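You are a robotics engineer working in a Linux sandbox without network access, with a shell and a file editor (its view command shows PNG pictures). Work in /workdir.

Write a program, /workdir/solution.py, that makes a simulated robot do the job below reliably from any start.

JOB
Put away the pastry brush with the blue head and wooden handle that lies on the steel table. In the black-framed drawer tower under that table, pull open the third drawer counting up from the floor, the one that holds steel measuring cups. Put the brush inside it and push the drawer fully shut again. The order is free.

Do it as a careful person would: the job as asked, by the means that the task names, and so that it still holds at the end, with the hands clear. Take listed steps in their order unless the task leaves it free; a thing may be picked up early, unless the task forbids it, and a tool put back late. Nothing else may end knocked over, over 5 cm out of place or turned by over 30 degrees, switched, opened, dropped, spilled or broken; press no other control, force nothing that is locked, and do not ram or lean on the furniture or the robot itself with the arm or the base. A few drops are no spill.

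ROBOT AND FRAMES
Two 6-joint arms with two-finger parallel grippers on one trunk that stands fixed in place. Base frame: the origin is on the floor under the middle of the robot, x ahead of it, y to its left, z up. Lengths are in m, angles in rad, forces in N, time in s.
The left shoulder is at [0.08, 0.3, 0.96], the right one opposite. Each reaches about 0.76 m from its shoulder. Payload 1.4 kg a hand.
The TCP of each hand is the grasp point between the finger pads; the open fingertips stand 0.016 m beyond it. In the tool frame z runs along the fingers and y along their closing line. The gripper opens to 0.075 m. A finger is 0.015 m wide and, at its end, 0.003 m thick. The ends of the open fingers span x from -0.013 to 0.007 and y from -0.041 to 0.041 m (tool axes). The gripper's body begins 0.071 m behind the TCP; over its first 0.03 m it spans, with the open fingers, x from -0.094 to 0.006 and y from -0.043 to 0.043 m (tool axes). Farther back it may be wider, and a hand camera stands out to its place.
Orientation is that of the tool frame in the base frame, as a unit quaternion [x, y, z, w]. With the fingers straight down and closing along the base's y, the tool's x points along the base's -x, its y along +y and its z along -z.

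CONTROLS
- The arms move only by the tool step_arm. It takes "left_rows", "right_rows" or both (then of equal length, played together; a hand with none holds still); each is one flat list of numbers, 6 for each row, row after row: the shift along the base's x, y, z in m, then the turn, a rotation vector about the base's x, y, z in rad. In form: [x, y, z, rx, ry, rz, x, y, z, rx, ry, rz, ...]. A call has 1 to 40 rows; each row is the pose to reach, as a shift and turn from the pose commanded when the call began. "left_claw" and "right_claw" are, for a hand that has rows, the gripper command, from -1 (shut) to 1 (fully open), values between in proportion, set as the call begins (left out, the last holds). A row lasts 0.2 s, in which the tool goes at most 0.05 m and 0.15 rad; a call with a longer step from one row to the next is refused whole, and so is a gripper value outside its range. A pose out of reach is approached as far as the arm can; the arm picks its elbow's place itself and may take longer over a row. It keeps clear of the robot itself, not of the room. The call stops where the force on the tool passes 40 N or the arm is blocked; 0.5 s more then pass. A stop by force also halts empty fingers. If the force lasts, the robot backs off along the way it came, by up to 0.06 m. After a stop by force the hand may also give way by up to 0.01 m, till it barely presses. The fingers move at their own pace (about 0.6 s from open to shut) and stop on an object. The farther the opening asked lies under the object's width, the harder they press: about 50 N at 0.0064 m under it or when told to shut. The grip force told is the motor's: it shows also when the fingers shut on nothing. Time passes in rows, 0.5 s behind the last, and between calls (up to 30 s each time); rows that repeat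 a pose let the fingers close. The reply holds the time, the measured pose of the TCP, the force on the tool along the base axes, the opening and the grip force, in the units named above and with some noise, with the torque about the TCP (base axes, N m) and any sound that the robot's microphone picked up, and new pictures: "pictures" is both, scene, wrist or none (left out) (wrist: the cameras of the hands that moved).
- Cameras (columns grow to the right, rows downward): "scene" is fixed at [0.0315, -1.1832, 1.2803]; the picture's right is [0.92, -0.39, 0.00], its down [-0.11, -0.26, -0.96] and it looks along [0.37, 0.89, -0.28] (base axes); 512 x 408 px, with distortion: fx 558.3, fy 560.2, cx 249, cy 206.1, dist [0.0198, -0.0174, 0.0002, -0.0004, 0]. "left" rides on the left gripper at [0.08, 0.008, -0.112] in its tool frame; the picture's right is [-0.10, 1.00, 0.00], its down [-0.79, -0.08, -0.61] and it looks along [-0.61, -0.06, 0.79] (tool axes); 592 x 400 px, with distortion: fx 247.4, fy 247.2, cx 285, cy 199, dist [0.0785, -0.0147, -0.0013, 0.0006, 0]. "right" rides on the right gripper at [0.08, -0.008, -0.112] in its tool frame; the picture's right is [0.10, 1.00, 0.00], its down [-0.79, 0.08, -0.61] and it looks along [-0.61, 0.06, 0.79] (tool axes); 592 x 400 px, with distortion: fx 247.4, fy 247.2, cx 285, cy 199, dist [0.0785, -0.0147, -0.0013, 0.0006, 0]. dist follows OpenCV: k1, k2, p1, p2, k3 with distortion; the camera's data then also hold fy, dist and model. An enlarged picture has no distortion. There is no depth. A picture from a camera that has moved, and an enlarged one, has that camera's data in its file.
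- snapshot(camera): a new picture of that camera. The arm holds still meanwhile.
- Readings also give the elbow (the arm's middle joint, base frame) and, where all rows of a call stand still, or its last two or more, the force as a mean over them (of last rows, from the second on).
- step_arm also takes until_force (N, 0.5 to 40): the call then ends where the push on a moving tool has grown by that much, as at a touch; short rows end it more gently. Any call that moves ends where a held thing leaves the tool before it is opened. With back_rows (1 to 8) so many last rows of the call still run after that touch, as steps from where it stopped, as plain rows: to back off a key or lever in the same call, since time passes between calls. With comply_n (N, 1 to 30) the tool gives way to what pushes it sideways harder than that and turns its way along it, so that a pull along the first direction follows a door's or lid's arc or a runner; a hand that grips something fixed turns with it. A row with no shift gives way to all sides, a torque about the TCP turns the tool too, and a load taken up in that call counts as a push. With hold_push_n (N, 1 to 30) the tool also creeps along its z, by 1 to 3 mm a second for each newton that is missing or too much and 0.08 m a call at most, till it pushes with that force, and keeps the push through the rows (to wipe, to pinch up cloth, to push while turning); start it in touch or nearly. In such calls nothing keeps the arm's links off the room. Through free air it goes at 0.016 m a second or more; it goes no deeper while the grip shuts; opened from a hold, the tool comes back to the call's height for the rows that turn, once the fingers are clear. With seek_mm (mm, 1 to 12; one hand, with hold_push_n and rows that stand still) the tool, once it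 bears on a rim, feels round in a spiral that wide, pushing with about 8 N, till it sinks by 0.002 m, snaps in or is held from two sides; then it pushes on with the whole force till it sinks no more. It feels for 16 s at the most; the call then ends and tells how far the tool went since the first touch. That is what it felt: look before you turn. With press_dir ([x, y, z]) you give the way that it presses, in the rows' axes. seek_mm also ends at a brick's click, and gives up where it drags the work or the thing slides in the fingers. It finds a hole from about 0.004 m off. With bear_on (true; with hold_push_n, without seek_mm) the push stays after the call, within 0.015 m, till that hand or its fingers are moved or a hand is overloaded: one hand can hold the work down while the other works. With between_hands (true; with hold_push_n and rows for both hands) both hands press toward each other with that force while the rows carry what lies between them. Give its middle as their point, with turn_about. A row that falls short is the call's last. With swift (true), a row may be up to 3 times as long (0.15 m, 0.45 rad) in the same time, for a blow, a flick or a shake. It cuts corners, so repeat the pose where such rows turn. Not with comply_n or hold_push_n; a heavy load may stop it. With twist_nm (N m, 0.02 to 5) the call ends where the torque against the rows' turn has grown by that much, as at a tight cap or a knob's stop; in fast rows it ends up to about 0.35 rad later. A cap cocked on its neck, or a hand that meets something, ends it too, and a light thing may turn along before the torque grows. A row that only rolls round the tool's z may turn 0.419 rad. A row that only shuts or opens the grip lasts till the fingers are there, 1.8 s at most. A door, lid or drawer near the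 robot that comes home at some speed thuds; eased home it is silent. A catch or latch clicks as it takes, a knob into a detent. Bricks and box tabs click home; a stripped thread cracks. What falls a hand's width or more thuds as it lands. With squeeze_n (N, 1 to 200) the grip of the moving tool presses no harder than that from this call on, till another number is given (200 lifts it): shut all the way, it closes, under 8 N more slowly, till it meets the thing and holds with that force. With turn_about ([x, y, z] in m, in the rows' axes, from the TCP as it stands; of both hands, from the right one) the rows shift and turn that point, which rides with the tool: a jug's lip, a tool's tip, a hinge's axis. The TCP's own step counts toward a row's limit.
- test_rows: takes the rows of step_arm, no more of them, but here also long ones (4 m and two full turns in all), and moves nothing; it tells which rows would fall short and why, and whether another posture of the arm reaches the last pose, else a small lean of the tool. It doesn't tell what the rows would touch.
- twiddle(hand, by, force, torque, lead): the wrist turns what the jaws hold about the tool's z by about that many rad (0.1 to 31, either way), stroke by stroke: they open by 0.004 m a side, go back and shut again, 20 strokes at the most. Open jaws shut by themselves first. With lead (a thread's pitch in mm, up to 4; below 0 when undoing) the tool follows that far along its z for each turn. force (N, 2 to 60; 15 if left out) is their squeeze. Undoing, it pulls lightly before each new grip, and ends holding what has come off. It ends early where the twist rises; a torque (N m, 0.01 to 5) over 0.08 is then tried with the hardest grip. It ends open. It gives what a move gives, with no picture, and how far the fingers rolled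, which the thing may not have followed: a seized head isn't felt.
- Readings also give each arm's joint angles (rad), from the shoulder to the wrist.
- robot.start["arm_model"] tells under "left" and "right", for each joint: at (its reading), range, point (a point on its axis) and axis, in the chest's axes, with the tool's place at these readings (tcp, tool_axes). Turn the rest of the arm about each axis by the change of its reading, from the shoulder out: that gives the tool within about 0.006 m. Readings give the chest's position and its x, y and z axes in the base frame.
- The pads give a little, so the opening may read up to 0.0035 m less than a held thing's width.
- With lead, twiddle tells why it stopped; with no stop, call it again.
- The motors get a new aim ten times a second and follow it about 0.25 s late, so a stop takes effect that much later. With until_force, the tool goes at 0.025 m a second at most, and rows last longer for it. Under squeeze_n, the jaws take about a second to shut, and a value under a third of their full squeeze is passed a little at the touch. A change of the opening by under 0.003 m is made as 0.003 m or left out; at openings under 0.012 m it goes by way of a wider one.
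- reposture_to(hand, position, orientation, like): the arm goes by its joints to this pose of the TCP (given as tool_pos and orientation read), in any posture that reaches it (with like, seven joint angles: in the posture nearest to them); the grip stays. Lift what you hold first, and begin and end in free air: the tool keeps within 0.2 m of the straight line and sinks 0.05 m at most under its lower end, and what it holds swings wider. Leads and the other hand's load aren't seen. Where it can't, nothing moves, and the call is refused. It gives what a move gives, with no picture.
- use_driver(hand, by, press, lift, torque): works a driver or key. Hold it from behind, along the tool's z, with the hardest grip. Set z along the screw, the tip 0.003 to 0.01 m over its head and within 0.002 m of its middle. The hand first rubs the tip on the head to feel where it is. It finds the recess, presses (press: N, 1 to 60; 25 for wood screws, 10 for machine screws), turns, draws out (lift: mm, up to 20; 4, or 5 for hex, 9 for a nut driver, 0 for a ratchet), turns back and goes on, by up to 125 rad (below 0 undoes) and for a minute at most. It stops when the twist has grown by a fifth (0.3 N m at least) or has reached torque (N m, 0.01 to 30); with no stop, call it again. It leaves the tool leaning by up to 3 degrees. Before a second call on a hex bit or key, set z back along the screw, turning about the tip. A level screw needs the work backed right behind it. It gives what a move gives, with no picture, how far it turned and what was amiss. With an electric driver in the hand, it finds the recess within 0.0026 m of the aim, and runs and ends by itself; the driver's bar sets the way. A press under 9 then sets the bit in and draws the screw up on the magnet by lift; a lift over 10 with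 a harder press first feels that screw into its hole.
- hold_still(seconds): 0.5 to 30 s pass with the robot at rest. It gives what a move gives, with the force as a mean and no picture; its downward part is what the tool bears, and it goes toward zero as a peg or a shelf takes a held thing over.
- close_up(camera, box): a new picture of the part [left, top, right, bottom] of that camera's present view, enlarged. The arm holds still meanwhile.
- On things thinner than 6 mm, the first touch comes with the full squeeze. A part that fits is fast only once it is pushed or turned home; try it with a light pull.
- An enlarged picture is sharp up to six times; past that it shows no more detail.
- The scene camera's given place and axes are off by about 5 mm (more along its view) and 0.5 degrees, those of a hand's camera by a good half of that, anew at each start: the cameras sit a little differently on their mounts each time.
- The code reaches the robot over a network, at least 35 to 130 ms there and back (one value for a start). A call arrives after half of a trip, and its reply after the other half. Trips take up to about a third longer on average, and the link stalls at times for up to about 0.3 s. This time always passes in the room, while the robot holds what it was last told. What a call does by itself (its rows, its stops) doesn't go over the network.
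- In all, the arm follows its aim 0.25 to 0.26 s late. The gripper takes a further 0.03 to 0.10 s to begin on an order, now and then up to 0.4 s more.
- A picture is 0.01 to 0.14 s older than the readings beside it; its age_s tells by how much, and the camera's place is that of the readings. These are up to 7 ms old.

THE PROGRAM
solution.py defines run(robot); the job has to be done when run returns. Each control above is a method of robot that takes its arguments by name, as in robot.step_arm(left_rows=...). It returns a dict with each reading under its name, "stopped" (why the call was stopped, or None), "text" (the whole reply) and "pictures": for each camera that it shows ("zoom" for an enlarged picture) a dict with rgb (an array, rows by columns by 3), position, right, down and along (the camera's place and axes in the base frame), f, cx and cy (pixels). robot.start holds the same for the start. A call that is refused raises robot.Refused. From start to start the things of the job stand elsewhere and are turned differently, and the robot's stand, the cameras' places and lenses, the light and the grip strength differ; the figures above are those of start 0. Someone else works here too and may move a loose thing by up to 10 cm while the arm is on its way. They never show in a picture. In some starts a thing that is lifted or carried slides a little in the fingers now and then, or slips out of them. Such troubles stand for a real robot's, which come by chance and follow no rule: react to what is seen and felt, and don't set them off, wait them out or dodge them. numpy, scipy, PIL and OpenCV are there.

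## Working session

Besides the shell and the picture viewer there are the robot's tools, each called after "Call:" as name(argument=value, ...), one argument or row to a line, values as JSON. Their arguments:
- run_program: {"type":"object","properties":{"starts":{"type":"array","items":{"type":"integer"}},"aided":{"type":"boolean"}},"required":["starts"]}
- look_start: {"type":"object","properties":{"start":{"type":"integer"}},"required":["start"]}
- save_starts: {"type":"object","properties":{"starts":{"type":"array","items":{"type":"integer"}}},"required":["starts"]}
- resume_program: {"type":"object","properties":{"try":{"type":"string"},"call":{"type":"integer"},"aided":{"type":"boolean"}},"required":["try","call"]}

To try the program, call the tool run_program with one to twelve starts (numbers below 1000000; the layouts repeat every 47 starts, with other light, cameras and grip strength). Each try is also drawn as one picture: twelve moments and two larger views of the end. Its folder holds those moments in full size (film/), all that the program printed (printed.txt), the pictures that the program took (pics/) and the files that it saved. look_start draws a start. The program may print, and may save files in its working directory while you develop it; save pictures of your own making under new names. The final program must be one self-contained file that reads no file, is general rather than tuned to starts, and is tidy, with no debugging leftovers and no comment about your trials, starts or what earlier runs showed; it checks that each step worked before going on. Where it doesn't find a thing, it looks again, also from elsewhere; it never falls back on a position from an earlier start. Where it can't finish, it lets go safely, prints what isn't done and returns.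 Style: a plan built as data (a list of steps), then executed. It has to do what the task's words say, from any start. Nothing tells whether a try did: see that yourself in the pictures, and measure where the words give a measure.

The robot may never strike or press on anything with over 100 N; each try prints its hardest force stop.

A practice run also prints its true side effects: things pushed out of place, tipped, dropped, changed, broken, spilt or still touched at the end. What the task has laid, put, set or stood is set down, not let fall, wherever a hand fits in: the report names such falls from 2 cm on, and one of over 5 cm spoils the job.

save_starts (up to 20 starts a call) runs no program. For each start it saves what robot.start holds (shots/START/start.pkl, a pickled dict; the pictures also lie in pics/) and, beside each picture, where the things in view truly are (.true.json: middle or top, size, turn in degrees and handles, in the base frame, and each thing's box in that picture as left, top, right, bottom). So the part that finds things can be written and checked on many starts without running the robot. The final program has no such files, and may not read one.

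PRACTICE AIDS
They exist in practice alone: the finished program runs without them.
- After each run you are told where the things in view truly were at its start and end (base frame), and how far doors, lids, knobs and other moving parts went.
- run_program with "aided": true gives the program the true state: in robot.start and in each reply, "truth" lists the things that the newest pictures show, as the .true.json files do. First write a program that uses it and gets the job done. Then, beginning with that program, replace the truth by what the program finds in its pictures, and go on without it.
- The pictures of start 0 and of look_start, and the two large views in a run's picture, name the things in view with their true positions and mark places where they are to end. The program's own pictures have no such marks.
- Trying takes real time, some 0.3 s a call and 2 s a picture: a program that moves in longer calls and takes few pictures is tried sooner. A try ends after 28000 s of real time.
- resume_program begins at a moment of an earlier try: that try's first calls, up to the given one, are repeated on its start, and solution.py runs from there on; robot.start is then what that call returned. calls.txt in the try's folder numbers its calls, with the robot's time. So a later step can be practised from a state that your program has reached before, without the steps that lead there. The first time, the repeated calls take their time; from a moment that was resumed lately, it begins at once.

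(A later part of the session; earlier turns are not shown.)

Call:
run_program(
  starts=[166,98,68,69,73,78,58,59],
  aided=true,
)

```text
start 166: the program ran to its end; ended at 334 s after 144 calls; force stops 0; side effects: none; picture: runs/019_start166/film.png
truly, at the start (base frame, m): third tower drawer middle [0.91, -0.364, 0.541], slid to 0.0 (shut 0.0, open 0.27); pastry brush middle [0.711, -0.511, 0.906], turned -79.0 degrees; inside of the third tower drawer top [0.912, -0.366, 0.518], turned -135.0 degrees; glass jar middle [0.474, -0.587, 0.58], turned -135.0 degrees
truly, at the end (base frame, m): third tower drawer middle [0.909, -0.364, 0.541], slid to 0.0002 (shut 0.0, open 0.27); glass jar middle [0.474, -0.587, 0.58], turned -135.0 degrees
truly, parts that move: third tower drawer slides from 0 (shut) to 270 (open) mm: 0 at the start, 0 to 267.1 on the way, 0.2 at the end; fourth tower drawer slides from 0 (shut) to 270 (open) mm: 0 at the start, 0 to 0 on the way, 0 at the end; top tower drawer slides from 0 (shut) to 270 (open) mm: 0 at the start, 0 to 0 on the way, 0 at the end; second tower drawer slides from 0 (shut) to 270 (open) mm: 0 at the start, 0 to 0 on the way, 0 at the end

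place 0.0045 [0.1217 0.0016 0.5293] [15.1204  7.1222 19.717 ] [-0.0133 -0.0095  1.    ]
  sight right 1 68 0.79 0.2684 [ 2.653   3.7478 -2.2664 -0.5927 -0.0508 -0.3471]
  grip 17 1.0 False [-4.4531  0.2282  1.3015  0.2588 -0.1655  0.0081] 0.016 ('true', array([-0.145 , -0.0036,  0.649 ]), 16, 21)
  down [-3.2463 -2.6073 -4.1978 -0.5223  0.5002  0.4676] [-3.7428 -5.0241  5.2   ] 0.016
    ('true', array([-0.1394,  0.0035,  0.542 ]), 16, 21)
== see that the brush lies inside 114
  sight right 16 67 0.78 0.2682 [ 2.7594 -1.0185 -6.2611  0.0156 -0.8773 -0.0967]
  inside 0.518 [0.1297 0.0035 0.5149] 16.549523584346723 ('true', array([-0.1406,  0.0052,  0.524 ]), 16, 0)
== push the drawer shut 117
stroke right [-0.024 -0.05   0.59 ] 0 22.5 [25. 10.] 0.008
  sight right 1 164 0.87 0.2744 [ 1.8438 -3.1066 -1.2817  0.1817 -0.3825  0.1927]
  feel [21.0942  7.526  -7.4072 -0.6121  0.0309  0.274 ] [-0.983  -1.7011  1.8   ]  [0.2671]
  feel [17.8701  4.0972 -6.3446 -0.5847 -0.0768 -0.1954] [-1.1348  0.8439  2.    ]  [0.2671]
  feel [14.9232  3.3707 -5.8187 -0.5815 -0.0819 -0.1928] [-1.6901 -1.704   4.6   ]  [0.2671]
  feel [10.3575  2.5507 -2.0908 -0.2599 -0.1471 -0.2184] [-0.0012  0.2828  0.2   ]  [0.2671]
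  feel [ 7.5015  0.4807 -2.5545 -0.2258 -0.0725 -0.0396] [-1.1972 -1.207   3.3   ]  [0.2671]
  feel [ 3.6968  1.0063 -0.9483  0.095  -0.1363 -0.0659] [-1.5487 -1.7034  4.2   ]  [0.2671]
  feel [-0.2927 -0.4879  1.712  -0.0276  0.0396 -0.0506] [-0.983  -1.7011  3.8   ]  [0.2671]
 gripped 0.0096 [-3.9908 -2.1746  0.7565 -6.7201  4.561   0.8838] [-2.1219  0.1327  2.9   ]
  feel [58.3355 -2.6257 -3.7345  0.0855  2.5391 -0.2061] [-4.9999 -5.041   5.5   ]  [0.0171]
  feel [54.6568 -2.6777 -3.898  -0.0987  2.4136 -0.1638] [-3.6717 -1.2878  2.6   ]  [0.0135]
  feel [51.5447 -2.5823 -3.3676 -0.004   2.3888 -0.1152] [ -9.0773 -10.856   12.3   ]  [0.0103]
  feel [47.8661 -2.637  -3.7297 -0.0949  2.4096 -0.1628] [-6.9082 -5.2609  5.8   ]  [0.0067]
  feel [43.4782 -2.8475 -3.581  -0.0926  2.4072 -0.1621] [-4.788  -4.9694  4.7   ]  [0.0022]
  feel [41.     -2.9587 -3.2489 -0.1784  2.4915 -0.2581] [ -9.8554 -10.7884   9.7   ]  [-0.0]
  feel [40.7442 -3.0713 -2.9459 -0.7653  3.0452  0.076 ] [-14.7918 -14.0614  12.6   ]  [-0.0]
  feel [40.7785 -3.3147 -3.3439 -1.4788  3.7825  0.4369] [-6.1382 -3.3485  0.2   ]  [-0.0]
  sight right 1 120 0.98 0.0013 [-0.2041 -2.0111 -0.5445 -0.2404 -0.1716 -0.2115]
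== take the hands away 144
The brush is in the third drawer, and the drawer is shut.

start 98: the program ran to its end; ended at 258 s after 104 calls; force stops 0; side effects: none; picture: runs/019_start98/film.png
truly, at the start (base frame, m): third tower drawer middle [0.85, 0.036, 0.541], slid to 0.0 (shut 0.0, open 0.27); pastry brush middle [0.696, -0.192, 0.906], turned -46.0 degrees; small tray middle [0.804, 0.385, 0.912], turned -93.0 degrees
truly, at the end (base frame, m): third tower drawer middle [0.85, 0.036, 0.541], slid to -0.0 (shut 0.0, open 0.27); small tray middle [0.804, 0.385, 0.912], turned -93.0 degrees
truly, parts that move: third tower drawer slides from 0 (shut) to 270 (open) mm: 0 at the start, 0 to 263.9 on the way, -0 at the end; top tower drawer slides from 0 (shut) to 270 (open) mm: 0 at the start, 0 to 0 on the way, 0 at the end; fourth tower drawer slides from 0 (shut) to 270 (open) mm: 0 at the start, 0 to 0 on the way, 0 at the end; second tower drawer slides from 0 (shut) to 270 (open) mm: 0 at the start, 0 to 0 on the way, 0 at the end
, 1)
place 0.0128 [ 0.1427 -0.0045  0.5278] [4.2722 6.347  2.9682] [-0.1219 -0.0182  1.    ]
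  sight right 1 76 0.87 0.2578 [ 9.4005  0.0309 -4.7865 -0.2907 -0.2173  0.0008]
  grip 18 1.0 False [-1.4253  1.9683 -0.2175  0.3082 -0.6517 -0.117 ] 0.0164 ('true', array([-0.1385, -0.0112,  0.648 ]), 5, 8)
  down [-1.0008 -1.4878 -1.9566 -0.3558  0.0209 -0.1643] [-4.5131 -4.2862  4.3   ] 0.0162
    ('true', array([-0.1315, -0.0072,  0.537 ]), 5, 8)
== see that the brush lies inside 76
  sight left 1 67 0.79 0.2646 [ 3.0615  2.046  -1.7316  0.4882 -1.3681  0.0927]
  inside 0.518 [ 0.1502 -0.0075  0.5163] 4.892308971598304 ('true', array([-0.1317, -0.0074,  0.524 ]), 5, 0)
== push the drawer shut 80
stroke left [0.    0.115 0.59 ] 1 0.0 [20. 50.] 0.034
  feel [61.0953  1.3889  5.9942  0.1127 -3.8601  0.8826] [-4.6012 -0.2806  4.6   ]  [0.0311]
  feel [57.7087  1.4138  6.5118 -0.0102 -3.415   0.7889] [-3.9029 -0.6835  4.7   ]  [0.0278]
  feel [56.424   0.3994  7.6864  0.0835 -3.2742  0.659 ] [-4.4991  0.219   5.    ]  [0.0266]
  feel [54.0605  0.5383  7.414   0.0234 -3.4541  0.7218] [-4.3     0.0182  5.7   ]  [0.0242]
  feel [52.5102 -0.1654  9.8623  0.0591 -3.1605  0.5457] [-5.4991  0.2232  5.3   ]  [0.0229]
  feel [49.2607  0.0888  9.9752 -0.0613 -3.2702  0.5594] [-5.4021 -0.4772  5.9   ]  [0.0197]
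  feel [47.0096  0.001  10.4373 -0.0625 -3.0482  0.5613] [-3.6991  0.2156  5.4   ]  [0.0174]
  feel [44.032  -1.6707 13.0013 -0.2057 -3.3776  0.5711] [-0.7042 -0.997  -0.7   ]  [0.015]
  feel [42.3588 -1.7541 13.7742 -0.271  -3.224   0.5242] [-4.6957  1.0199  4.    ]  [0.013]
  feel [40.723  -1.7536 14.3316 -0.1532 -2.9751  0.5098] [-9.3881  2.8397  9.9   ]  [0.0113]
  feel [37.805  -1.9238 14.3285 -0.1613 -2.9743  0.5091] [-8.8999  0.0376  7.8   ]  [0.0088]
  feel [35.5325 -1.8747 14.554  -0.3465 -3.1523  0.4739] [-5.097   0.7215  5.3   ]  [0.0065]
  feel [33.5535 -2.1585 14.7297 -0.3632 -3.0393  0.3612] [-5.4978  0.5232  4.9   ]  [0.0048]
  feel [31.7302 -1.9416 15.0795 -0.4198 -2.7474  0.3145] [-5.6987  0.3241  4.5   ]  [0.003]
  feel [29.7563 -1.8043 14.911  -0.4274 -2.9688  0.3119] [-6.1059 -1.3742  5.6   ]  [0.0012]
  feel [28.4669 -1.9001 15.5004 -0.4166 -2.8592  0.4261] [-7.0961  0.93    6.5   ]  [-0.0]
  feel [28.3478 -1.9973 16.8043 -0.4178 -2.8591  0.426 ] [-7.7008 -0.1675  6.5   ]  [-0.0]
  sight left 1 75 0.95 0.0004 [-10.9449   9.779   -2.2406   0.5295  -0.0862  -0.0562]
== take the hands away 104
The brush is in the third drawer, and the drawer is shut.

start 68: the program ran to its end; ended at 320 s after 126 calls; force stops 0; side effects: none; picture: runs/019_start68/film.png
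truly, at the start (base frame, m): third tower drawer middle [0.85, 0.036, 0.541], slid to 0.0 (shut 0.0, open 0.27); pastry brush middle [0.618, -0.113, 0.906], turned 119.0 degrees; small tray middle [0.68, 0.352, 0.912], turned -93.0 degrees; mug middle [0.74, 0.293, 0.948], turned -90.0 degrees
truly, at the end (base frame, m): third tower drawer middle [0.85, 0.036, 0.541], slid to -0.0 (shut 0.0, open 0.27); small tray middle [0.68, 0.352, 0.912], turned -93.0 degrees; mug middle [0.74, 0.293, 0.948], turned -90.0 degrees
truly, parts that move: third tower drawer slides from 0 (shut) to 270 (open) mm: 0 at the start, 0 to 267 on the way, -0 at the end; top tower drawer slides from 0 (shut) to 270 (open) mm: 0 at the start, 0 to 0 on the way, 0 at the end; fourth tower drawer slides from 0 (shut) to 270 (open) mm: 0 at the start, 0 to 0 on the way, 0 at the end; second tower drawer slides from 0 (shut) to 270 (open) mm: 0 at the start, 0 to 0 on the way, 0 at the end
55800868814922 [ 0.1529  6.3895 -3.2777  0.6226 -0.5743  0.223 ]
  touch [ 0.1435 -0.4109 -2.2435  0.0411  0.1295 -0.01  ] [-1.1997 -1.3003  4.1   ] elbow 1.1094691185930607
  closed 0.0164 0.017036363636363634
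== lay the brush in the drawer 87
  grip 18 0.95 False [ 0.7742  2.2698  0.1511  0.1213 -0.4279 -0.2448] 0.0164 ('true', array([-0.0463, -0.116 ,  0.96  ]), 55, 1)
place 0.0133 [ 0.144  -0.0096  0.5275] [ 3.4356  6.2029 -0.3921] [-0.0574 -0.0021  1.    ]
  sight right 2 68 0.74 0.2633 [ 5.5274  0.699   0.2279 -0.8059  0.2449  0.1091]
  grip 18 0.9 False [ 0.7606  2.2077  0.2252  0.2907 -0.5738 -0.1715] 0.0162 ('true', array([-0.121 , -0.0043,  0.652 ]), 5, 8)
  down [-1.9909 -1.7842 -1.2804 -0.2081  0.1983  0.0537] [-3.2835 -3.7147  3.8   ] 0.0162
    ('true', array([-0.113 , -0.0013,  0.536 ]), 4, 7)
== see that the brush lies inside 102
  sight left 1 48 0.83 0.2599 [ 4.032   1.7303 -3.8689 -0.185  -0.3672  0.0819]
  inside 0.518 [ 0.1717 -0.0115  0.497 ] 4.35634657486142 ('true', array([-0.1138, -0.0014,  0.524 ]), 4, 0)
== push the drawer shut 106
stroke left [0.    0.115 0.59 ] 1 0.0 [20. 55.] 0.035
  feel [61.2377 -0.7536  4.9929 -0.1887 -3.8665  0.3349] [-4.5024  0.5814  4.7   ]  [0.0245]
  feel [58.6141 -0.5989  5.4297 -0.3051 -3.7479  0.3588] [-4.8033  0.7802  4.8   ]  [0.0218]
  feel [55.8925 -0.5457  5.464  -0.3071 -3.6089  0.3637] [-4.5024  0.5814  4.9   ]  [0.0191]
  feel [53.0892 -0.4981  5.9901 -0.1289 -3.564   0.3887] [-4.2024  0.5827  4.3   ]  [0.0163]
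  feel [49.9574 -0.3519  6.5338 -0.1372 -3.3329  0.3938] [-4.7024  0.5806  4.6   ]  [0.0132]
  feel [47.2548 -0.4987  7.1594 -0.07   -3.2628  0.4423] [-5.7024  0.5765  5.1   ]  [0.0106]
  feel [44.7279 -0.4455  7.2009 -0.085  -3.3766  0.3271] [-6.502   0.4732  7.4   ]  [0.008]
  feel [42.8516 -0.9685  8.0018 -0.2753 -3.1376  0.601 ] [-5.2033  0.7785  5.7   ]  [0.0058]
  feel [41.0604 -1.1973  8.6121 -0.2573 -3.0201  0.7167] [-4.2004  0.0827  5.2   ]  [0.0043]
  feel [38.9408 -1.0368  9.2423 -0.1486 -2.907   0.698 ] [-4.4979 -0.5186  5.    ]  [0.0024]
  feel [37.1423 -1.364   9.8583 -0.193  -2.8133  0.7692] [-4.7008  0.1806  4.5   ]  [0.0005]
  feel [36.3326 -1.3769 10.4719 -0.1988 -2.7198  0.7701] [-11.0069   1.6546   9.9   ]  [-0.0]
  feel [36.4622 -2.068  11.8589 -0.2398 -2.7627  0.837 ] [-8.7041  0.9641  8.3   ]  [-0.0]
  sight left 1 75 0.9 0.0016 [-4.7155 -4.3986 -3.1258  0.5245 -0.6727  0.6586]
== take the hands away 126
The brush is in the third drawer, and the drawer is shut.

start 69: the program ran to its end; ended at 301 s after 129 calls; force stops 0; side effects: none; picture: runs/019_start69/film.png
truly, at the start (base frame, m): third tower drawer middle [0.85, 0.086, 0.541], slid to 0.0 (shut 0.0, open 0.27); pastry brush middle [0.694, -0.118, 0.906], turned -27.0 degrees; small tray middle [0.68, 0.357, 0.912], turned -93.0 degrees; mug middle [0.74, 0.298, 0.948], turned -90.0 degrees; glass jar middle [0.7, -0.38, 0.58], turned -90.0 degrees
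truly, at the end (base frame, m): third tower drawer middle [0.85, 0.086, 0.541], slid to -0.0 (shut 0.0, open 0.27); small tray middle [0.68, 0.357, 0.912], turned -93.0 degrees; mug middle [0.74, 0.298, 0.948], turned -90.0 degrees; glass jar middle [0.7, -0.38, 0.58], turned -90.0 degrees
truly, parts that move: third tower drawer slides from 0 (shut) to 270 (open) mm: 0 at the start, 0 to 268.4 on the way, -0 at the end; top tower drawer slides from 0 (shut) to 270 (open) mm: 0 at the start, 0 to 0 on the way, 0 at the end; fourth tower drawer slides from 0 (shut) to 270 (open) mm: 0 at the start, 0 to 0 on the way, 0 at the end; second tower drawer slides from 0 (shut) to 270 (open) mm: 0 at the start, 0 to 0 on the way, 0 at the end
06 ]), -32, 0)
 pinch left station -0.075 pitch/skew/tilt [45.  0.  0.]
  close 72 1.0 0.3307048832035793 [ 0.7243 -0.6687 -1.0002 -0.0448 -0.0381 -0.0914]
  touch [ 0.1555  1.4882  0.8943  0.1045  0.1755 -0.1042] [ 1.2961 -0.3164  1.9   ] elbow 1.0483792632026496
  closed 0.0164 0.017036363636363634
== lay the brush in the drawer 92
  grip 23 0.96 False [-1.2581 -0.6132  0.1689 -0.0942 -0.3588  1.1645] 0.0164 ('true', array([-0.0538, -0.211 ,  0.954 ]), -33, 1)
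place 0.0111 [ 0.1539 -0.0148  0.5296] [ 0.3884  7.523  -0.6828] [-0.2011  0.0014  1.    ]
  sight left 1 70 0.8 0.2604 [ 6.3597  0.1409 -0.7884 -0.1621 -0.2086  0.14  ]
  grip 25 1.0 False [ 5.8022 -1.074  -2.0688 -0.0916 -0.8945  0.6632] 0.0164 ('true', array([-0.115 , -0.0199,  0.653 ]), -2, 9)
  down [-1.0398  0.8925  0.2238  0.1752  0.3789 -0.1351] [-3.2901  0.8399  4.    ] 0.0164
    ('true', array([-0.091 , -0.0222,  0.538 ]), -1, 8)
== see that the brush lies inside 107
  sight left 1 53 0.91 0.2615 [ 4.6885  0.3561 -3.7732  0.1034 -0.1998 -0.1275]
  inside 0.518 [ 0.1594 -0.0171  0.5167] -0.4283518529851526 ('true', array([-0.0923, -0.0222,  0.524 ]), -1, 0)
== push the drawer shut 110
stroke left [0.    0.115 0.59 ] 0 0.0 [20. 55.] 0.035
  feel [61.4465 -2.8775  5.7954 -0.4447 -4.0801 -0.414 ] [-3.8022 -0.1532  4.    ]  [0.025]
  feel [58.6667 -2.5578  6.0309 -0.4399 -4.0825 -0.4141] [-4.8947  0.4603  5.3   ]  [0.022]
  feel [55.5762 -2.4353  6.778  -0.7703 -3.9751 -0.3434] [-3.301  -0.0594  3.4   ]  [0.019]
  feel [52.2794 -2.5963  6.9393 -0.7592 -3.8468 -0.342 ] [-3.9034 -0.252   3.7   ]  [0.0159]
  feel [50.7688 -2.5744  6.9877 -0.7291 -3.7398 -0.2281] [-5.5947  0.4689  5.2   ]  [0.0143]
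  feel [47.3322 -2.5576  9.8571 -0.8518 -3.7039 -0.0242] [-4.3984  0.1542  5.4   ]  [0.0106]
  feel [45.252  -2.6392 10.1859 -0.8462 -3.7065 -0.0243] [-5.1898  0.864   4.8   ]  [0.0086]
  feel [42.9789 -2.5242 10.3032 -0.7981 -3.7526 -0.0932] [-4.8984  0.1603  5.9   ]  [0.0062]
  feel [40.7254 -3.5016 11.9211 -0.8799 -3.7073 -0.2489] [-5.6922  0.6701  5.8   ]  [0.0039]
  feel [38.0428 -3.5667 12.2099 -0.7287 -3.7681  0.1308] [-6.2983  0.1776  5.4   ]  [0.0013]
  feel [36.569  -4.5489 13.2011 -0.7929 -3.6503 -0.2038] [-7.5896  0.8935  6.6   ]  [-0.0]
  feel [36.7645 -4.4636 14.3972 -1.3567 -3.5401 -0.087 ] [-8.1932  0.6009  6.6   ]  [-0.0]
  sight left 1 145 0.83 0.0013 [-0.0877 -5.0119  0.0022  0.147   0.1897  0.3089]
== take the hands away 129
The brush is in the third drawer, and the drawer is shut.

start 73: the program ran to its end; ended at 240 s after 95 calls; force stops 0; side effects: none; picture: runs/019_start73/film.png
truly, at the start (base frame, m): third tower drawer middle [0.85, -0.064, 0.541], slid to 0.0 (shut 0.0, open 0.27); pastry brush middle [0.65, -0.181, 0.906], turned -51.0 degrees; small tray middle [0.68, 0.211, 0.912], turned -93.0 degrees; mug middle [0.74, 0.152, 0.948], turned -90.0 degrees
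truly, at the end (base frame, m): third tower drawer middle [0.85, -0.064, 0.541], slid to -0.0 (shut 0.0, open 0.27); pastry brush middle [0.824, -0.079, 0.524], turned 2.0 degrees; small tray middle [0.68, 0.211, 0.912], turned -93.0 degrees; mug middle [0.74, 0.152, 0.948], turned -90.0 degrees
truly, parts that move: third tower drawer slides from 0 (shut) to 270 (open) mm: 0 at the start, 0 to 266.2 on the way, -0 at the end; fourth tower drawer slides from 0 (shut) to 270 (open) mm: 0 at the start, 0 to 0 on the way, 0 at the end; top tower drawer slides from 0 (shut) to 270 (open) mm: 0 at the start, 0 to 0 on the way, 0 at the end; second tower drawer slides from 0 (shut) to 270 (open) mm: 0 at the start, 0 to 0 on the way, 0 at the end

brush [-0.0374 -0.0504  0.9065] 0.48500686201937104 ('true', array([-0.0206, -0.053 ,  0.906 ]), -1, 0)
 pinch right station -0.075 pitch/skew/tilt [50.  0.  0.]
  close 72 1.0 0.3426737051004239 [ 0.8743 -1.5554 -0.6107  0.0546  0.1558 -0.2301]
  touch [-0.1279 -0.3243  3.3236 -0.0646  0.3053 -0.0484] [-0.788   0.8118  2.3   ] elbow 1.4322638724487446
  closed 0.0164 0.017036363636363634
== lay the brush in the drawer 63
  grip 16 1.0 False [-0.193   0.2277  0.0358  0.0745 -0.4019 -0.026 ] 0.0164 ('true', array([-0.0236, -0.0539,  0.954 ]), 0, 2)
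place 0.0128 [ 0.1496 -0.0119  0.5297] [ 1.604   7.5849 -0.1218] [-0.0905 -0.0022  1.    ]
  sight right 2 68 0.72 0.2662 [ 1.8441  4.6658 -1.2842 -1.1503  0.0503  0.2502]
  grip 16 1.0 False [ 0.0561  0.3373 -0.1375  0.1216 -0.6399 -0.0423] 0.0164 ('true', array([-0.1188, -0.0152,  0.653 ]), 1, 9)
  down [-2.6554 -0.9997 -0.6634 -0.0746  0.5299  0.2894] [-3.1142 -0.9549  3.9   ] 0.0164
    ('true', array([-0.1028, -0.0164,  0.537 ]), 1, 8)
== see that the brush lies inside 74
  sight right 1 57 0.97 0.2591 [ 4.1834 -4.1507 -3.9738 -0.1493 -0.44    0.0701]
  inside 0.518 [ 0.1714 -0.017   0.5011] 1.64879817859836 ('true', array([-0.104 , -0.0163,  0.524 ]), 1, 0)
== push the drawer shut 77
stroke right [ 0.    -0.115  0.59 ] 0 0.0 [20. 55.] 0.035
  feel [59.5635  0.8341  4.5189  0.0364 -3.9495 -0.2799] [-4.5996  0.0605  4.3   ]  [0.0234]
  feel [56.1338  0.7952  4.8793  0.2314 -3.6211 -0.4341] [-3.8905  0.7512  4.9   ]  [0.0199]
  feel [52.9225  0.6667  4.7357  0.2305 -3.6222 -0.4341] [-5.0101 -0.7342  4.4   ]  [0.0166]
  feel [49.7075  0.9363  5.0885  0.1791 -3.4434 -0.3662] [-4.3957  0.3578  4.1   ]  [0.0136]
  feel [46.3632  0.8954  5.4487  0.1455 -2.9769 -0.4765] [-3.9812  1.4525  5.5   ]  [0.0101]
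  feel [43.6371  0.9598  5.5059  0.0098 -2.9783 -0.5683] [-4.1944  0.4552  5.1   ]  [0.0073]
  feel [40.9124  1.1281  5.3548  0.0501 -2.8027 -0.6337] [-5.5943  0.4736  5.4   ]  [0.0047]
  feel [37.9015  1.1038  5.7062  0.002  -2.7569 -0.5684] [-3.9997  0.0526  4.6   ]  [0.0018]
  feel [35.9902  1.2887  6.2323  0.1746 -2.4475 -0.5395] [-7.998   0.2052  8.    ]  [-0.0]
  feel [35.8749  1.381   6.3368  0.103  -2.2904 -0.5868] [-12.6068  -0.4343  10.5   ]  [-0.0]
  feel [36.0458  2.5689  7.426   0.0373 -1.5311 -0.5165] [-13.4238  -1.7237   9.7   ]  [-0.0]
  sight right 1 69 0.92 0.0018 [-3.3329  2.032   0.3383 -0.2245 -0.89   -0.9847]
== take the hands away 95
The brush is in the third drawer, and the drawer is shut.

start 78: the program ran to its end; ended at 252 s after 101 calls; force stops 0; side effects: none; picture: runs/019_start78/film.png
truly, at the start (base frame, m): third tower drawer middle [0.85, 0.036, 0.541], slid to 0.0 (shut 0.0, open 0.27); pastry brush middle [0.657, -0.171, 0.906], turned 63.0 degrees; small tray middle [0.68, 0.313, 0.912], turned -93.0 degrees; mug middle [0.74, 0.254, 0.948], turned -90.0 degrees
truly, at the end (base frame, m): third tower drawer middle [0.85, 0.036, 0.541], slid to -0.0 (shut 0.0, open 0.27); small tray middle [0.68, 0.313, 0.912], turned -93.0 degrees; mug middle [0.74, 0.254, 0.948], turned -90.0 degrees
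truly, parts that move: third tower drawer slides from 0 (shut) to 270 (open) mm: 0 at the start, 0 to 262.4 on the way, -0 at the end; top tower drawer slides from 0 (shut) to 270 (open) mm: 0 at the start, 0 to 0 on the way, 0 at the end; fourth tower drawer slides from 0 (shut) to 270 (open) mm: 0 at the start, 0 to 0 on the way, 0 at the end; second tower drawer slides from 0 (shut) to 270 (open) mm: 0 at the start, 0 to 0 on the way, 0 at the end
7
  closed 0.0166 0.017109090909090907
  shift to [-0.038  -0.26    0.8954] 0.0 0.04327746331177295
brush [-0.0355 -0.26    0.8973] 0.5811571730806535 ('true', array([-0.0324, -0.2555,  0.906 ]), 1, 0)
 pinch right station -0.075 pitch/skew/tilt [60.  0.  0.]
  close 72 1.0 0.39131428777800675 [ 1.6702  1.1418 -0.5979  0.0022 -0.1694  0.0837]
  touch [ 1.665  -0.2575  0.7023  0.2834 -0.2259 -0.049 ] [1.7981 0.4084 4.    ] elbow 1.3835895123384216
  closed 0.0165 0.017036363636363634
== lay the brush in the drawer 68
  grip 16 1.0 False [ 0.8153 -1.7941 -0.1529 -0.0902 -0.3954  0.1483] 0.0165 ('true', array([-0.0344, -0.2555,  0.958 ]), 1, 1)
place 0.0133 [ 0.143  -0.0171  0.5245] [ 0.1675  4.2393 -0.2072] [-0.2118  0.0039  1.    ]
  sight right 2 64 0.79 0.2602 [ 9.7624 -5.9446 -2.5074  0.3334  0.0246  0.334 ]
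  grip 17 1.0 False [ 0.1309 -2.0655 -0.263  -0.0161 -0.5674  0.159 ] 0.0165 ('true', array([-0.1395, -0.0165,  0.646 ]), 1, 6)
  down [-2.468   0.2816 -0.1893 -0.1429 -0.1927 -0.0666] [-4.3775 -3.3298  4.7   ] 0.0165
    ('true', array([-0.1166, -0.0093,  0.533 ]), 0, 5)
== see that the brush lies inside 80
  sight left 1 79 0.91 0.2633 [ 1.1281  3.5017  0.5916  0.1813 -0.834  -0.0047]
  inside 0.518 [ 0.1541 -0.018   0.5131] -0.2604188271582868 ('true', array([-0.1177, -0.0087,  0.524 ]), 0, 0)
== push the drawer shut 84
stroke left [0.    0.115 0.59 ] 1 0.0 [20. 55.] 0.035
  feel [59.7627 -0.4323  6.607   0.0064 -3.7387  0.1841] [-4.711   1.5672  5.1   ]  [0.0209]
  feel [57.4466 -0.4491  6.8331  0.0018 -3.5119  0.1885] [-5.2055  0.7637  5.4   ]  [0.0183]
  feel [54.2122 -0.4712  7.1813  0.0007 -3.5102  0.1886] [-5.0089  1.2651  4.9   ]  [0.0152]
  feel [51.1761 -0.493   7.0298 -0.0169 -3.4844  0.0762] [-4.802   0.2665  5.2   ]  [0.0124]
  feel [48.061  -0.5195  7.3615  0.1754 -3.3282  0.2197] [-3.0006  0.0791  4.4   ]  [0.0092]
  feel [43.61   -0.0512  7.427   0.1051 -3.032   0.1786] [-5.0124  1.7651  5.6   ]  [0.0049]
  feel [40.2736  0.0319  7.8734 -0.1252 -2.6658  0.2246] [-3.5034  0.4756  4.2   ]  [0.0015]
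  feel [38.5577 -0.2808  8.2952 -0.0153 -2.5528  0.2074] [-7.711   1.5463  7.2   ]  [-0.0]
  feel [38.2842 -0.3882  8.6771  0.1742 -2.0349  0.358 ] [-13.5262   3.7058  11.    ]  [-0.0]
  feel [38.3121 -0.4924  8.759   0.3226 -1.7884  0.5695] [-12.9101   1.41    10.2   ]  [-0.0]
  sight left 1 76 0.92 0.0016 [-7.3196 -3.908  -2.5646  0.3297 -1.0659  0.8322]
== take the hands away 101
The brush is in the third drawer, and the drawer is shut.

start 58: the program ran to its end; ended at 228 s after 89 calls; force stops 0; side effects: none; picture: runs/019_start58/film.png
truly, at the start (base frame, m): third tower drawer middle [0.8, 0.036, 0.541], slid to 0.0 (shut 0.0, open 0.27); pastry brush middle [0.588, -0.089, 0.906], turned 133.0 degrees; small tray middle [0.79, 0.385, 0.912], turned -93.0 degrees; glass jar middle [0.65, -0.43, 0.58], turned -90.0 degrees
truly, at the end (base frame, m): third tower drawer middle [0.8, 0.036, 0.541], slid to -0.0 (shut 0.0, open 0.27); pastry brush middle [0.765, 0.029, 0.524], turned -172.0 degrees; small tray middle [0.79, 0.385, 0.912], turned -93.0 degrees; glass jar middle [0.65, -0.43, 0.58], turned -90.0 degrees
truly, parts that move: third tower drawer slides from 0 (shut) to 270 (open) mm: 0 at the start, 0 to 266.2 on the way, -0 at the end; fourth tower drawer slides from 0 (shut) to 270 (open) mm: 0 at the start, 0 to 0 on the way, 0 at the end; top tower drawer slides from 0 (shut) to 270 (open) mm: 0 at the start, 0 to 0 on the way, 0 at the end; second tower drawer slides from 0 (shut) to 270 (open) mm: 0 at the start, 0 to 0 on the way, 0 at the end
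77,  0.906 ]), 134, 0)
 pinch left station 0.078 pitch/skew/tilt [55.  0.  0.]
  close 72 1.0 0.3712781679587863 [-0.1736  4.3531  0.8712 -0.0387  0.0526  0.2759]
  touch [ 1.3447 -1.9109  5.5274 -0.1715 -0.1448  0.0322] [-2.3165  1.1678  0.9   ] elbow 0.9004766388167645
  closed 0.035 0.036
== lay the brush in the drawer 52
  grip 54 0.98 False [ 1.4167 -2.9217  0.5426 -0.2918 -0.2654 -1.6317] 0.035 ('true', array([-0.048, -0.105,  0.956]), 136, 1)
place 0.0095 [ 0.1402 -0.0046  0.5306] [-173.844    -7.5476   -8.2874] [-0.0584 -0.022   1.    ]
  sight left 1 73 0.88 0.2601 [ 1.7471  1.9738 -4.887  -0.4276  0.0354 -0.1357]
  grip 53 0.96 False [ 4.0241 -2.6912  1.3116  0.275  -0.4853 -1.6   ] 0.035 ('true', array([-0.1273, -0.0026,  0.651 ]), -172, 11)
  down [-0.4201 -0.5163  1.6434 -0.253  -0.1973 -0.036 ] [-2.6248  1.6615  2.4   ] 0.035
    ('true', array([-0.1183, -0.0004,  0.536 ]), -172, 11)
== see that the brush lies inside 67
  sight left 1 58 1.0 0.2597 [ 0.7899 -1.4894 -6.1169  0.4395 -0.1798 -0.3654]
  inside 0.518 [ 0.1425 -0.0075  0.5141] -172.04806498780593 ('true', array([-0.1188, -0.0012,  0.524 ]), -171, 0)
== push the drawer shut 70
stroke left [0.    0.115 0.59 ] 0 0.0 [20. 70.] 0.034
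  feel [62.1697 -4.7256  4.7341 -0.7769 -5.0033 -0.5356] [-4.3983 -0.1583  5.4   ]  [0.0271]
  feel [59.1776 -4.8224  5.6767 -0.9782 -4.9423 -0.678 ] [-3.9023  0.1483  4.7   ]  [0.0241]
  feel [55.9663 -4.629   6.3181 -0.8477 -4.9389 -0.585 ] [-5.0062  0.4337  5.2   ]  [0.0208]
  feel [52.7747 -4.3382  6.4594 -0.8033 -4.761  -0.6566] [-4.4009  0.0417  5.1   ]  [0.0178]
  feel [50.0895 -4.4338  6.7884 -1.0787 -4.5857 -0.5577] [-4.7089  0.6376  5.2   ]  [0.0149]
  feel [47.3717 -4.2319  7.3237 -1.1068 -4.6512 -0.3775] [-4.9181  1.3349  5.3   ]  [0.0122]
  feel [45.1963 -4.6448  8.0461 -0.9496 -4.3607 -0.4718] [-4.2182  1.3442  3.9   ]  [0.0102]
  feel [42.2882 -4.4376  8.9884 -1.177  -4.3646 -0.4335] [-4.3116  0.8429  4.7   ]  [0.0071]
  feel [39.1015 -4.3361  9.3278 -1.4049 -4.1464 -0.4021] [-4.6102  0.7389  6.1   ]  [0.0041]
  feel [35.9883 -4.4337  9.4694 -1.4542 -4.19   -0.335 ] [-4.4036  0.2416  5.4   ]  [0.0009]
  feel [34.8853 -4.1373  9.8882 -1.407  -4.1472 -0.4025] [-6.9193  1.4084  6.5   ]  [-0.0]
  feel [34.6975 -4.2303 12.0926 -1.6346 -4.015  -0.3678] [-8.7165  1.1845  7.7   ]  [-0.0]
  sight left 1 144 0.83 0.0011 [ 0.4151 -5.3501  0.8276  0.0521  0.1763  0.5423]
== take the hands away 89
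The brush is in the third drawer, and the drawer is shut.

start 59: the program ran to its end; ended at 226 s after 83 calls; force stops 0; side effects: none; picture: runs/019_start59/film.png
truly, at the start (base frame, m): third tower drawer middle [0.8, 0.136, 0.541], slid to 0.0 (shut 0.0, open 0.27); pastry brush middle [0.652, 0.09, 0.906], turned 180.0 degrees; small tray middle [0.684, 0.485, 0.912], turned -93.0 degrees; mug middle [0.744, 0.426, 0.948], turned -90.0 degrees; glass jar middle [0.65, -0.33, 0.58], turned -90.0 degrees
truly, at the end (base frame, m): third tower drawer middle [0.8, 0.136, 0.541], slid to -0.0 (shut 0.0, open 0.27); pastry brush middle [0.776, 0.12, 0.524], turned -179.0 degrees; small tray middle [0.684, 0.485, 0.912], turned -93.0 degrees; mug middle [0.744, 0.426, 0.948], turned -90.0 degrees; glass jar middle [0.65, -0.33, 0.58], turned -90.0 degrees
truly, parts that move: third tower drawer slides from 0 (shut) to 270 (open) mm: 0 at the start, 0 to 265.8 on the way, -0 at the end; fourth tower drawer slides from 0 (shut) to 270 (open) mm: 0 at the start, 0 to 0 on the way, 0 at the end; top tower drawer slides from 0 (shut) to 270 (open) mm: 0 at the start, 0 to 0 on the way, 0 at the end; second tower drawer slides from 0 (shut) to 270 (open) mm: 0 at the start, 0 to 0 on the way, 0 at the end
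906 ]), 179, 0)
 pinch left station 0.078 pitch/skew/tilt [50.  0.  0.]
  close 72 1.0 0.40541378014401397 [-3.339   0.5233  0.0866 -0.1282  0.3392  0.0012]
  touch [-0.4157 -0.8315  2.2865  0.1946  0.3979 -0.4486] [ 0.1914 -0.9019  1.2   ] elbow 1.2773056824872842
  closed 0.0348 0.036
== lay the brush in the drawer 49
  grip 53 0.96 False [ 0.5571  1.2166  0.5971  0.2303 -0.3051 -0.9084] 0.0348 ('true', array([ 0.0458, -0.0462,  0.958 ]), -180, 1)
place 0.0083 [ 0.1477 -0.0148  0.5301] [-178.8186   -7.2926   -0.0468] [-0.1431 -0.0037  1.    ]
  sight left 2 62 0.76 0.2579 [ 1.2975 -0.8774 -2.8624  0.3267 -0.2617  0.4959]
  grip 51 0.93 False [ 6.8318  0.8855  2.0413  0.3933 -0.6378 -0.7268] 0.0348 ('true', array([-0.1123, -0.013 ,  0.652 ]), -178, 7)
  down [-1.5856  0.4503  1.6021  0.4804  0.2008 -0.1264] [-2.6982  0.2226  3.8   ] 0.0348
    ('true', array([-0.0893, -0.0162,  0.535 ]), -179, 7)
== see that the brush lies inside 61
  sight left 1 50 0.85 0.2584 [ 1.3783 -0.6731 -2.6227  0.4264 -0.0654 -0.091 ]
  inside 0.518 [ 0.153  -0.0157  0.5147] -178.8083909033044 ('true', array([-0.0896, -0.0178,  0.524 ]), -180, 0)
== push the drawer shut 64
stroke left [0.    0.115 0.59 ] 0 0.0 [25. 75.] 0.029
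  feel [64.54   -3.3876  9.3011 -0.8423 -6.4391 -0.4967] [-2.7064 -0.6748  4.    ]  [0.0245]
  feel [61.4108 -3.129  10.0297 -0.8371 -6.3015 -0.4942] [-2.798   0.2261  1.9   ]  [0.0212]
  feel [58.4115 -3.2609 10.4488 -0.8276 -6.3035 -0.494 ] [-3.3055 -0.5692  4.    ]  [0.0181]
  feel [55.4116 -3.3124 11.0576 -0.8503 -6.3312 -0.6066] [-2.599   0.1242  3.    ]  [0.0152]
  feel [52.8516 -3.712  12.2858 -1.1131 -6.0833 -0.2953] [-3.8036 -0.3645  4.4   ]  [0.0128]
  feel [49.5247 -3.4606 12.6147 -1.1789 -6.0142 -0.3354] [-4.1036 -0.3617  4.4   ]  [0.0095]
  feel [47.2209 -3.5116 12.8058 -1.1725 -6.0155 -0.3352] [-4.0092 -0.9627  5.1   ]  [0.0072]
  feel [44.8663 -3.4577 13.1086 -1.168  -5.7932 -0.3338] [-4.1064 -0.6617  4.9   ]  [0.0049]
  feel [42.0747 -3.7615 13.5363 -1.095  -5.7976 -0.1113] [-3.5952  0.5336  4.6   ]  [0.0019]
  feel [40.2597 -3.8123 13.4154 -1.0186 -5.7303 -0.0689] [-3.0092 -0.972   3.5   ]  [0.0002]
  feel [39.8992 -4.5794 14.9268 -1.0097 -5.8704 -0.0706] [-5.0063 -0.6533  5.3   ]  [-0.0]
  feel [40.0512 -4.5673 17.6417 -1.2032 -5.6197  0.1002] [-4.9988  0.1466  5.6   ]  [-0.0]
  sight left 1 152 0.83 0.0016 [-0.1256  0.9305 -0.8052  0.0718  0.1699  0.137 ]
== take the hands away 83
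The brush is in the third drawer, and the drawer is shut.
```

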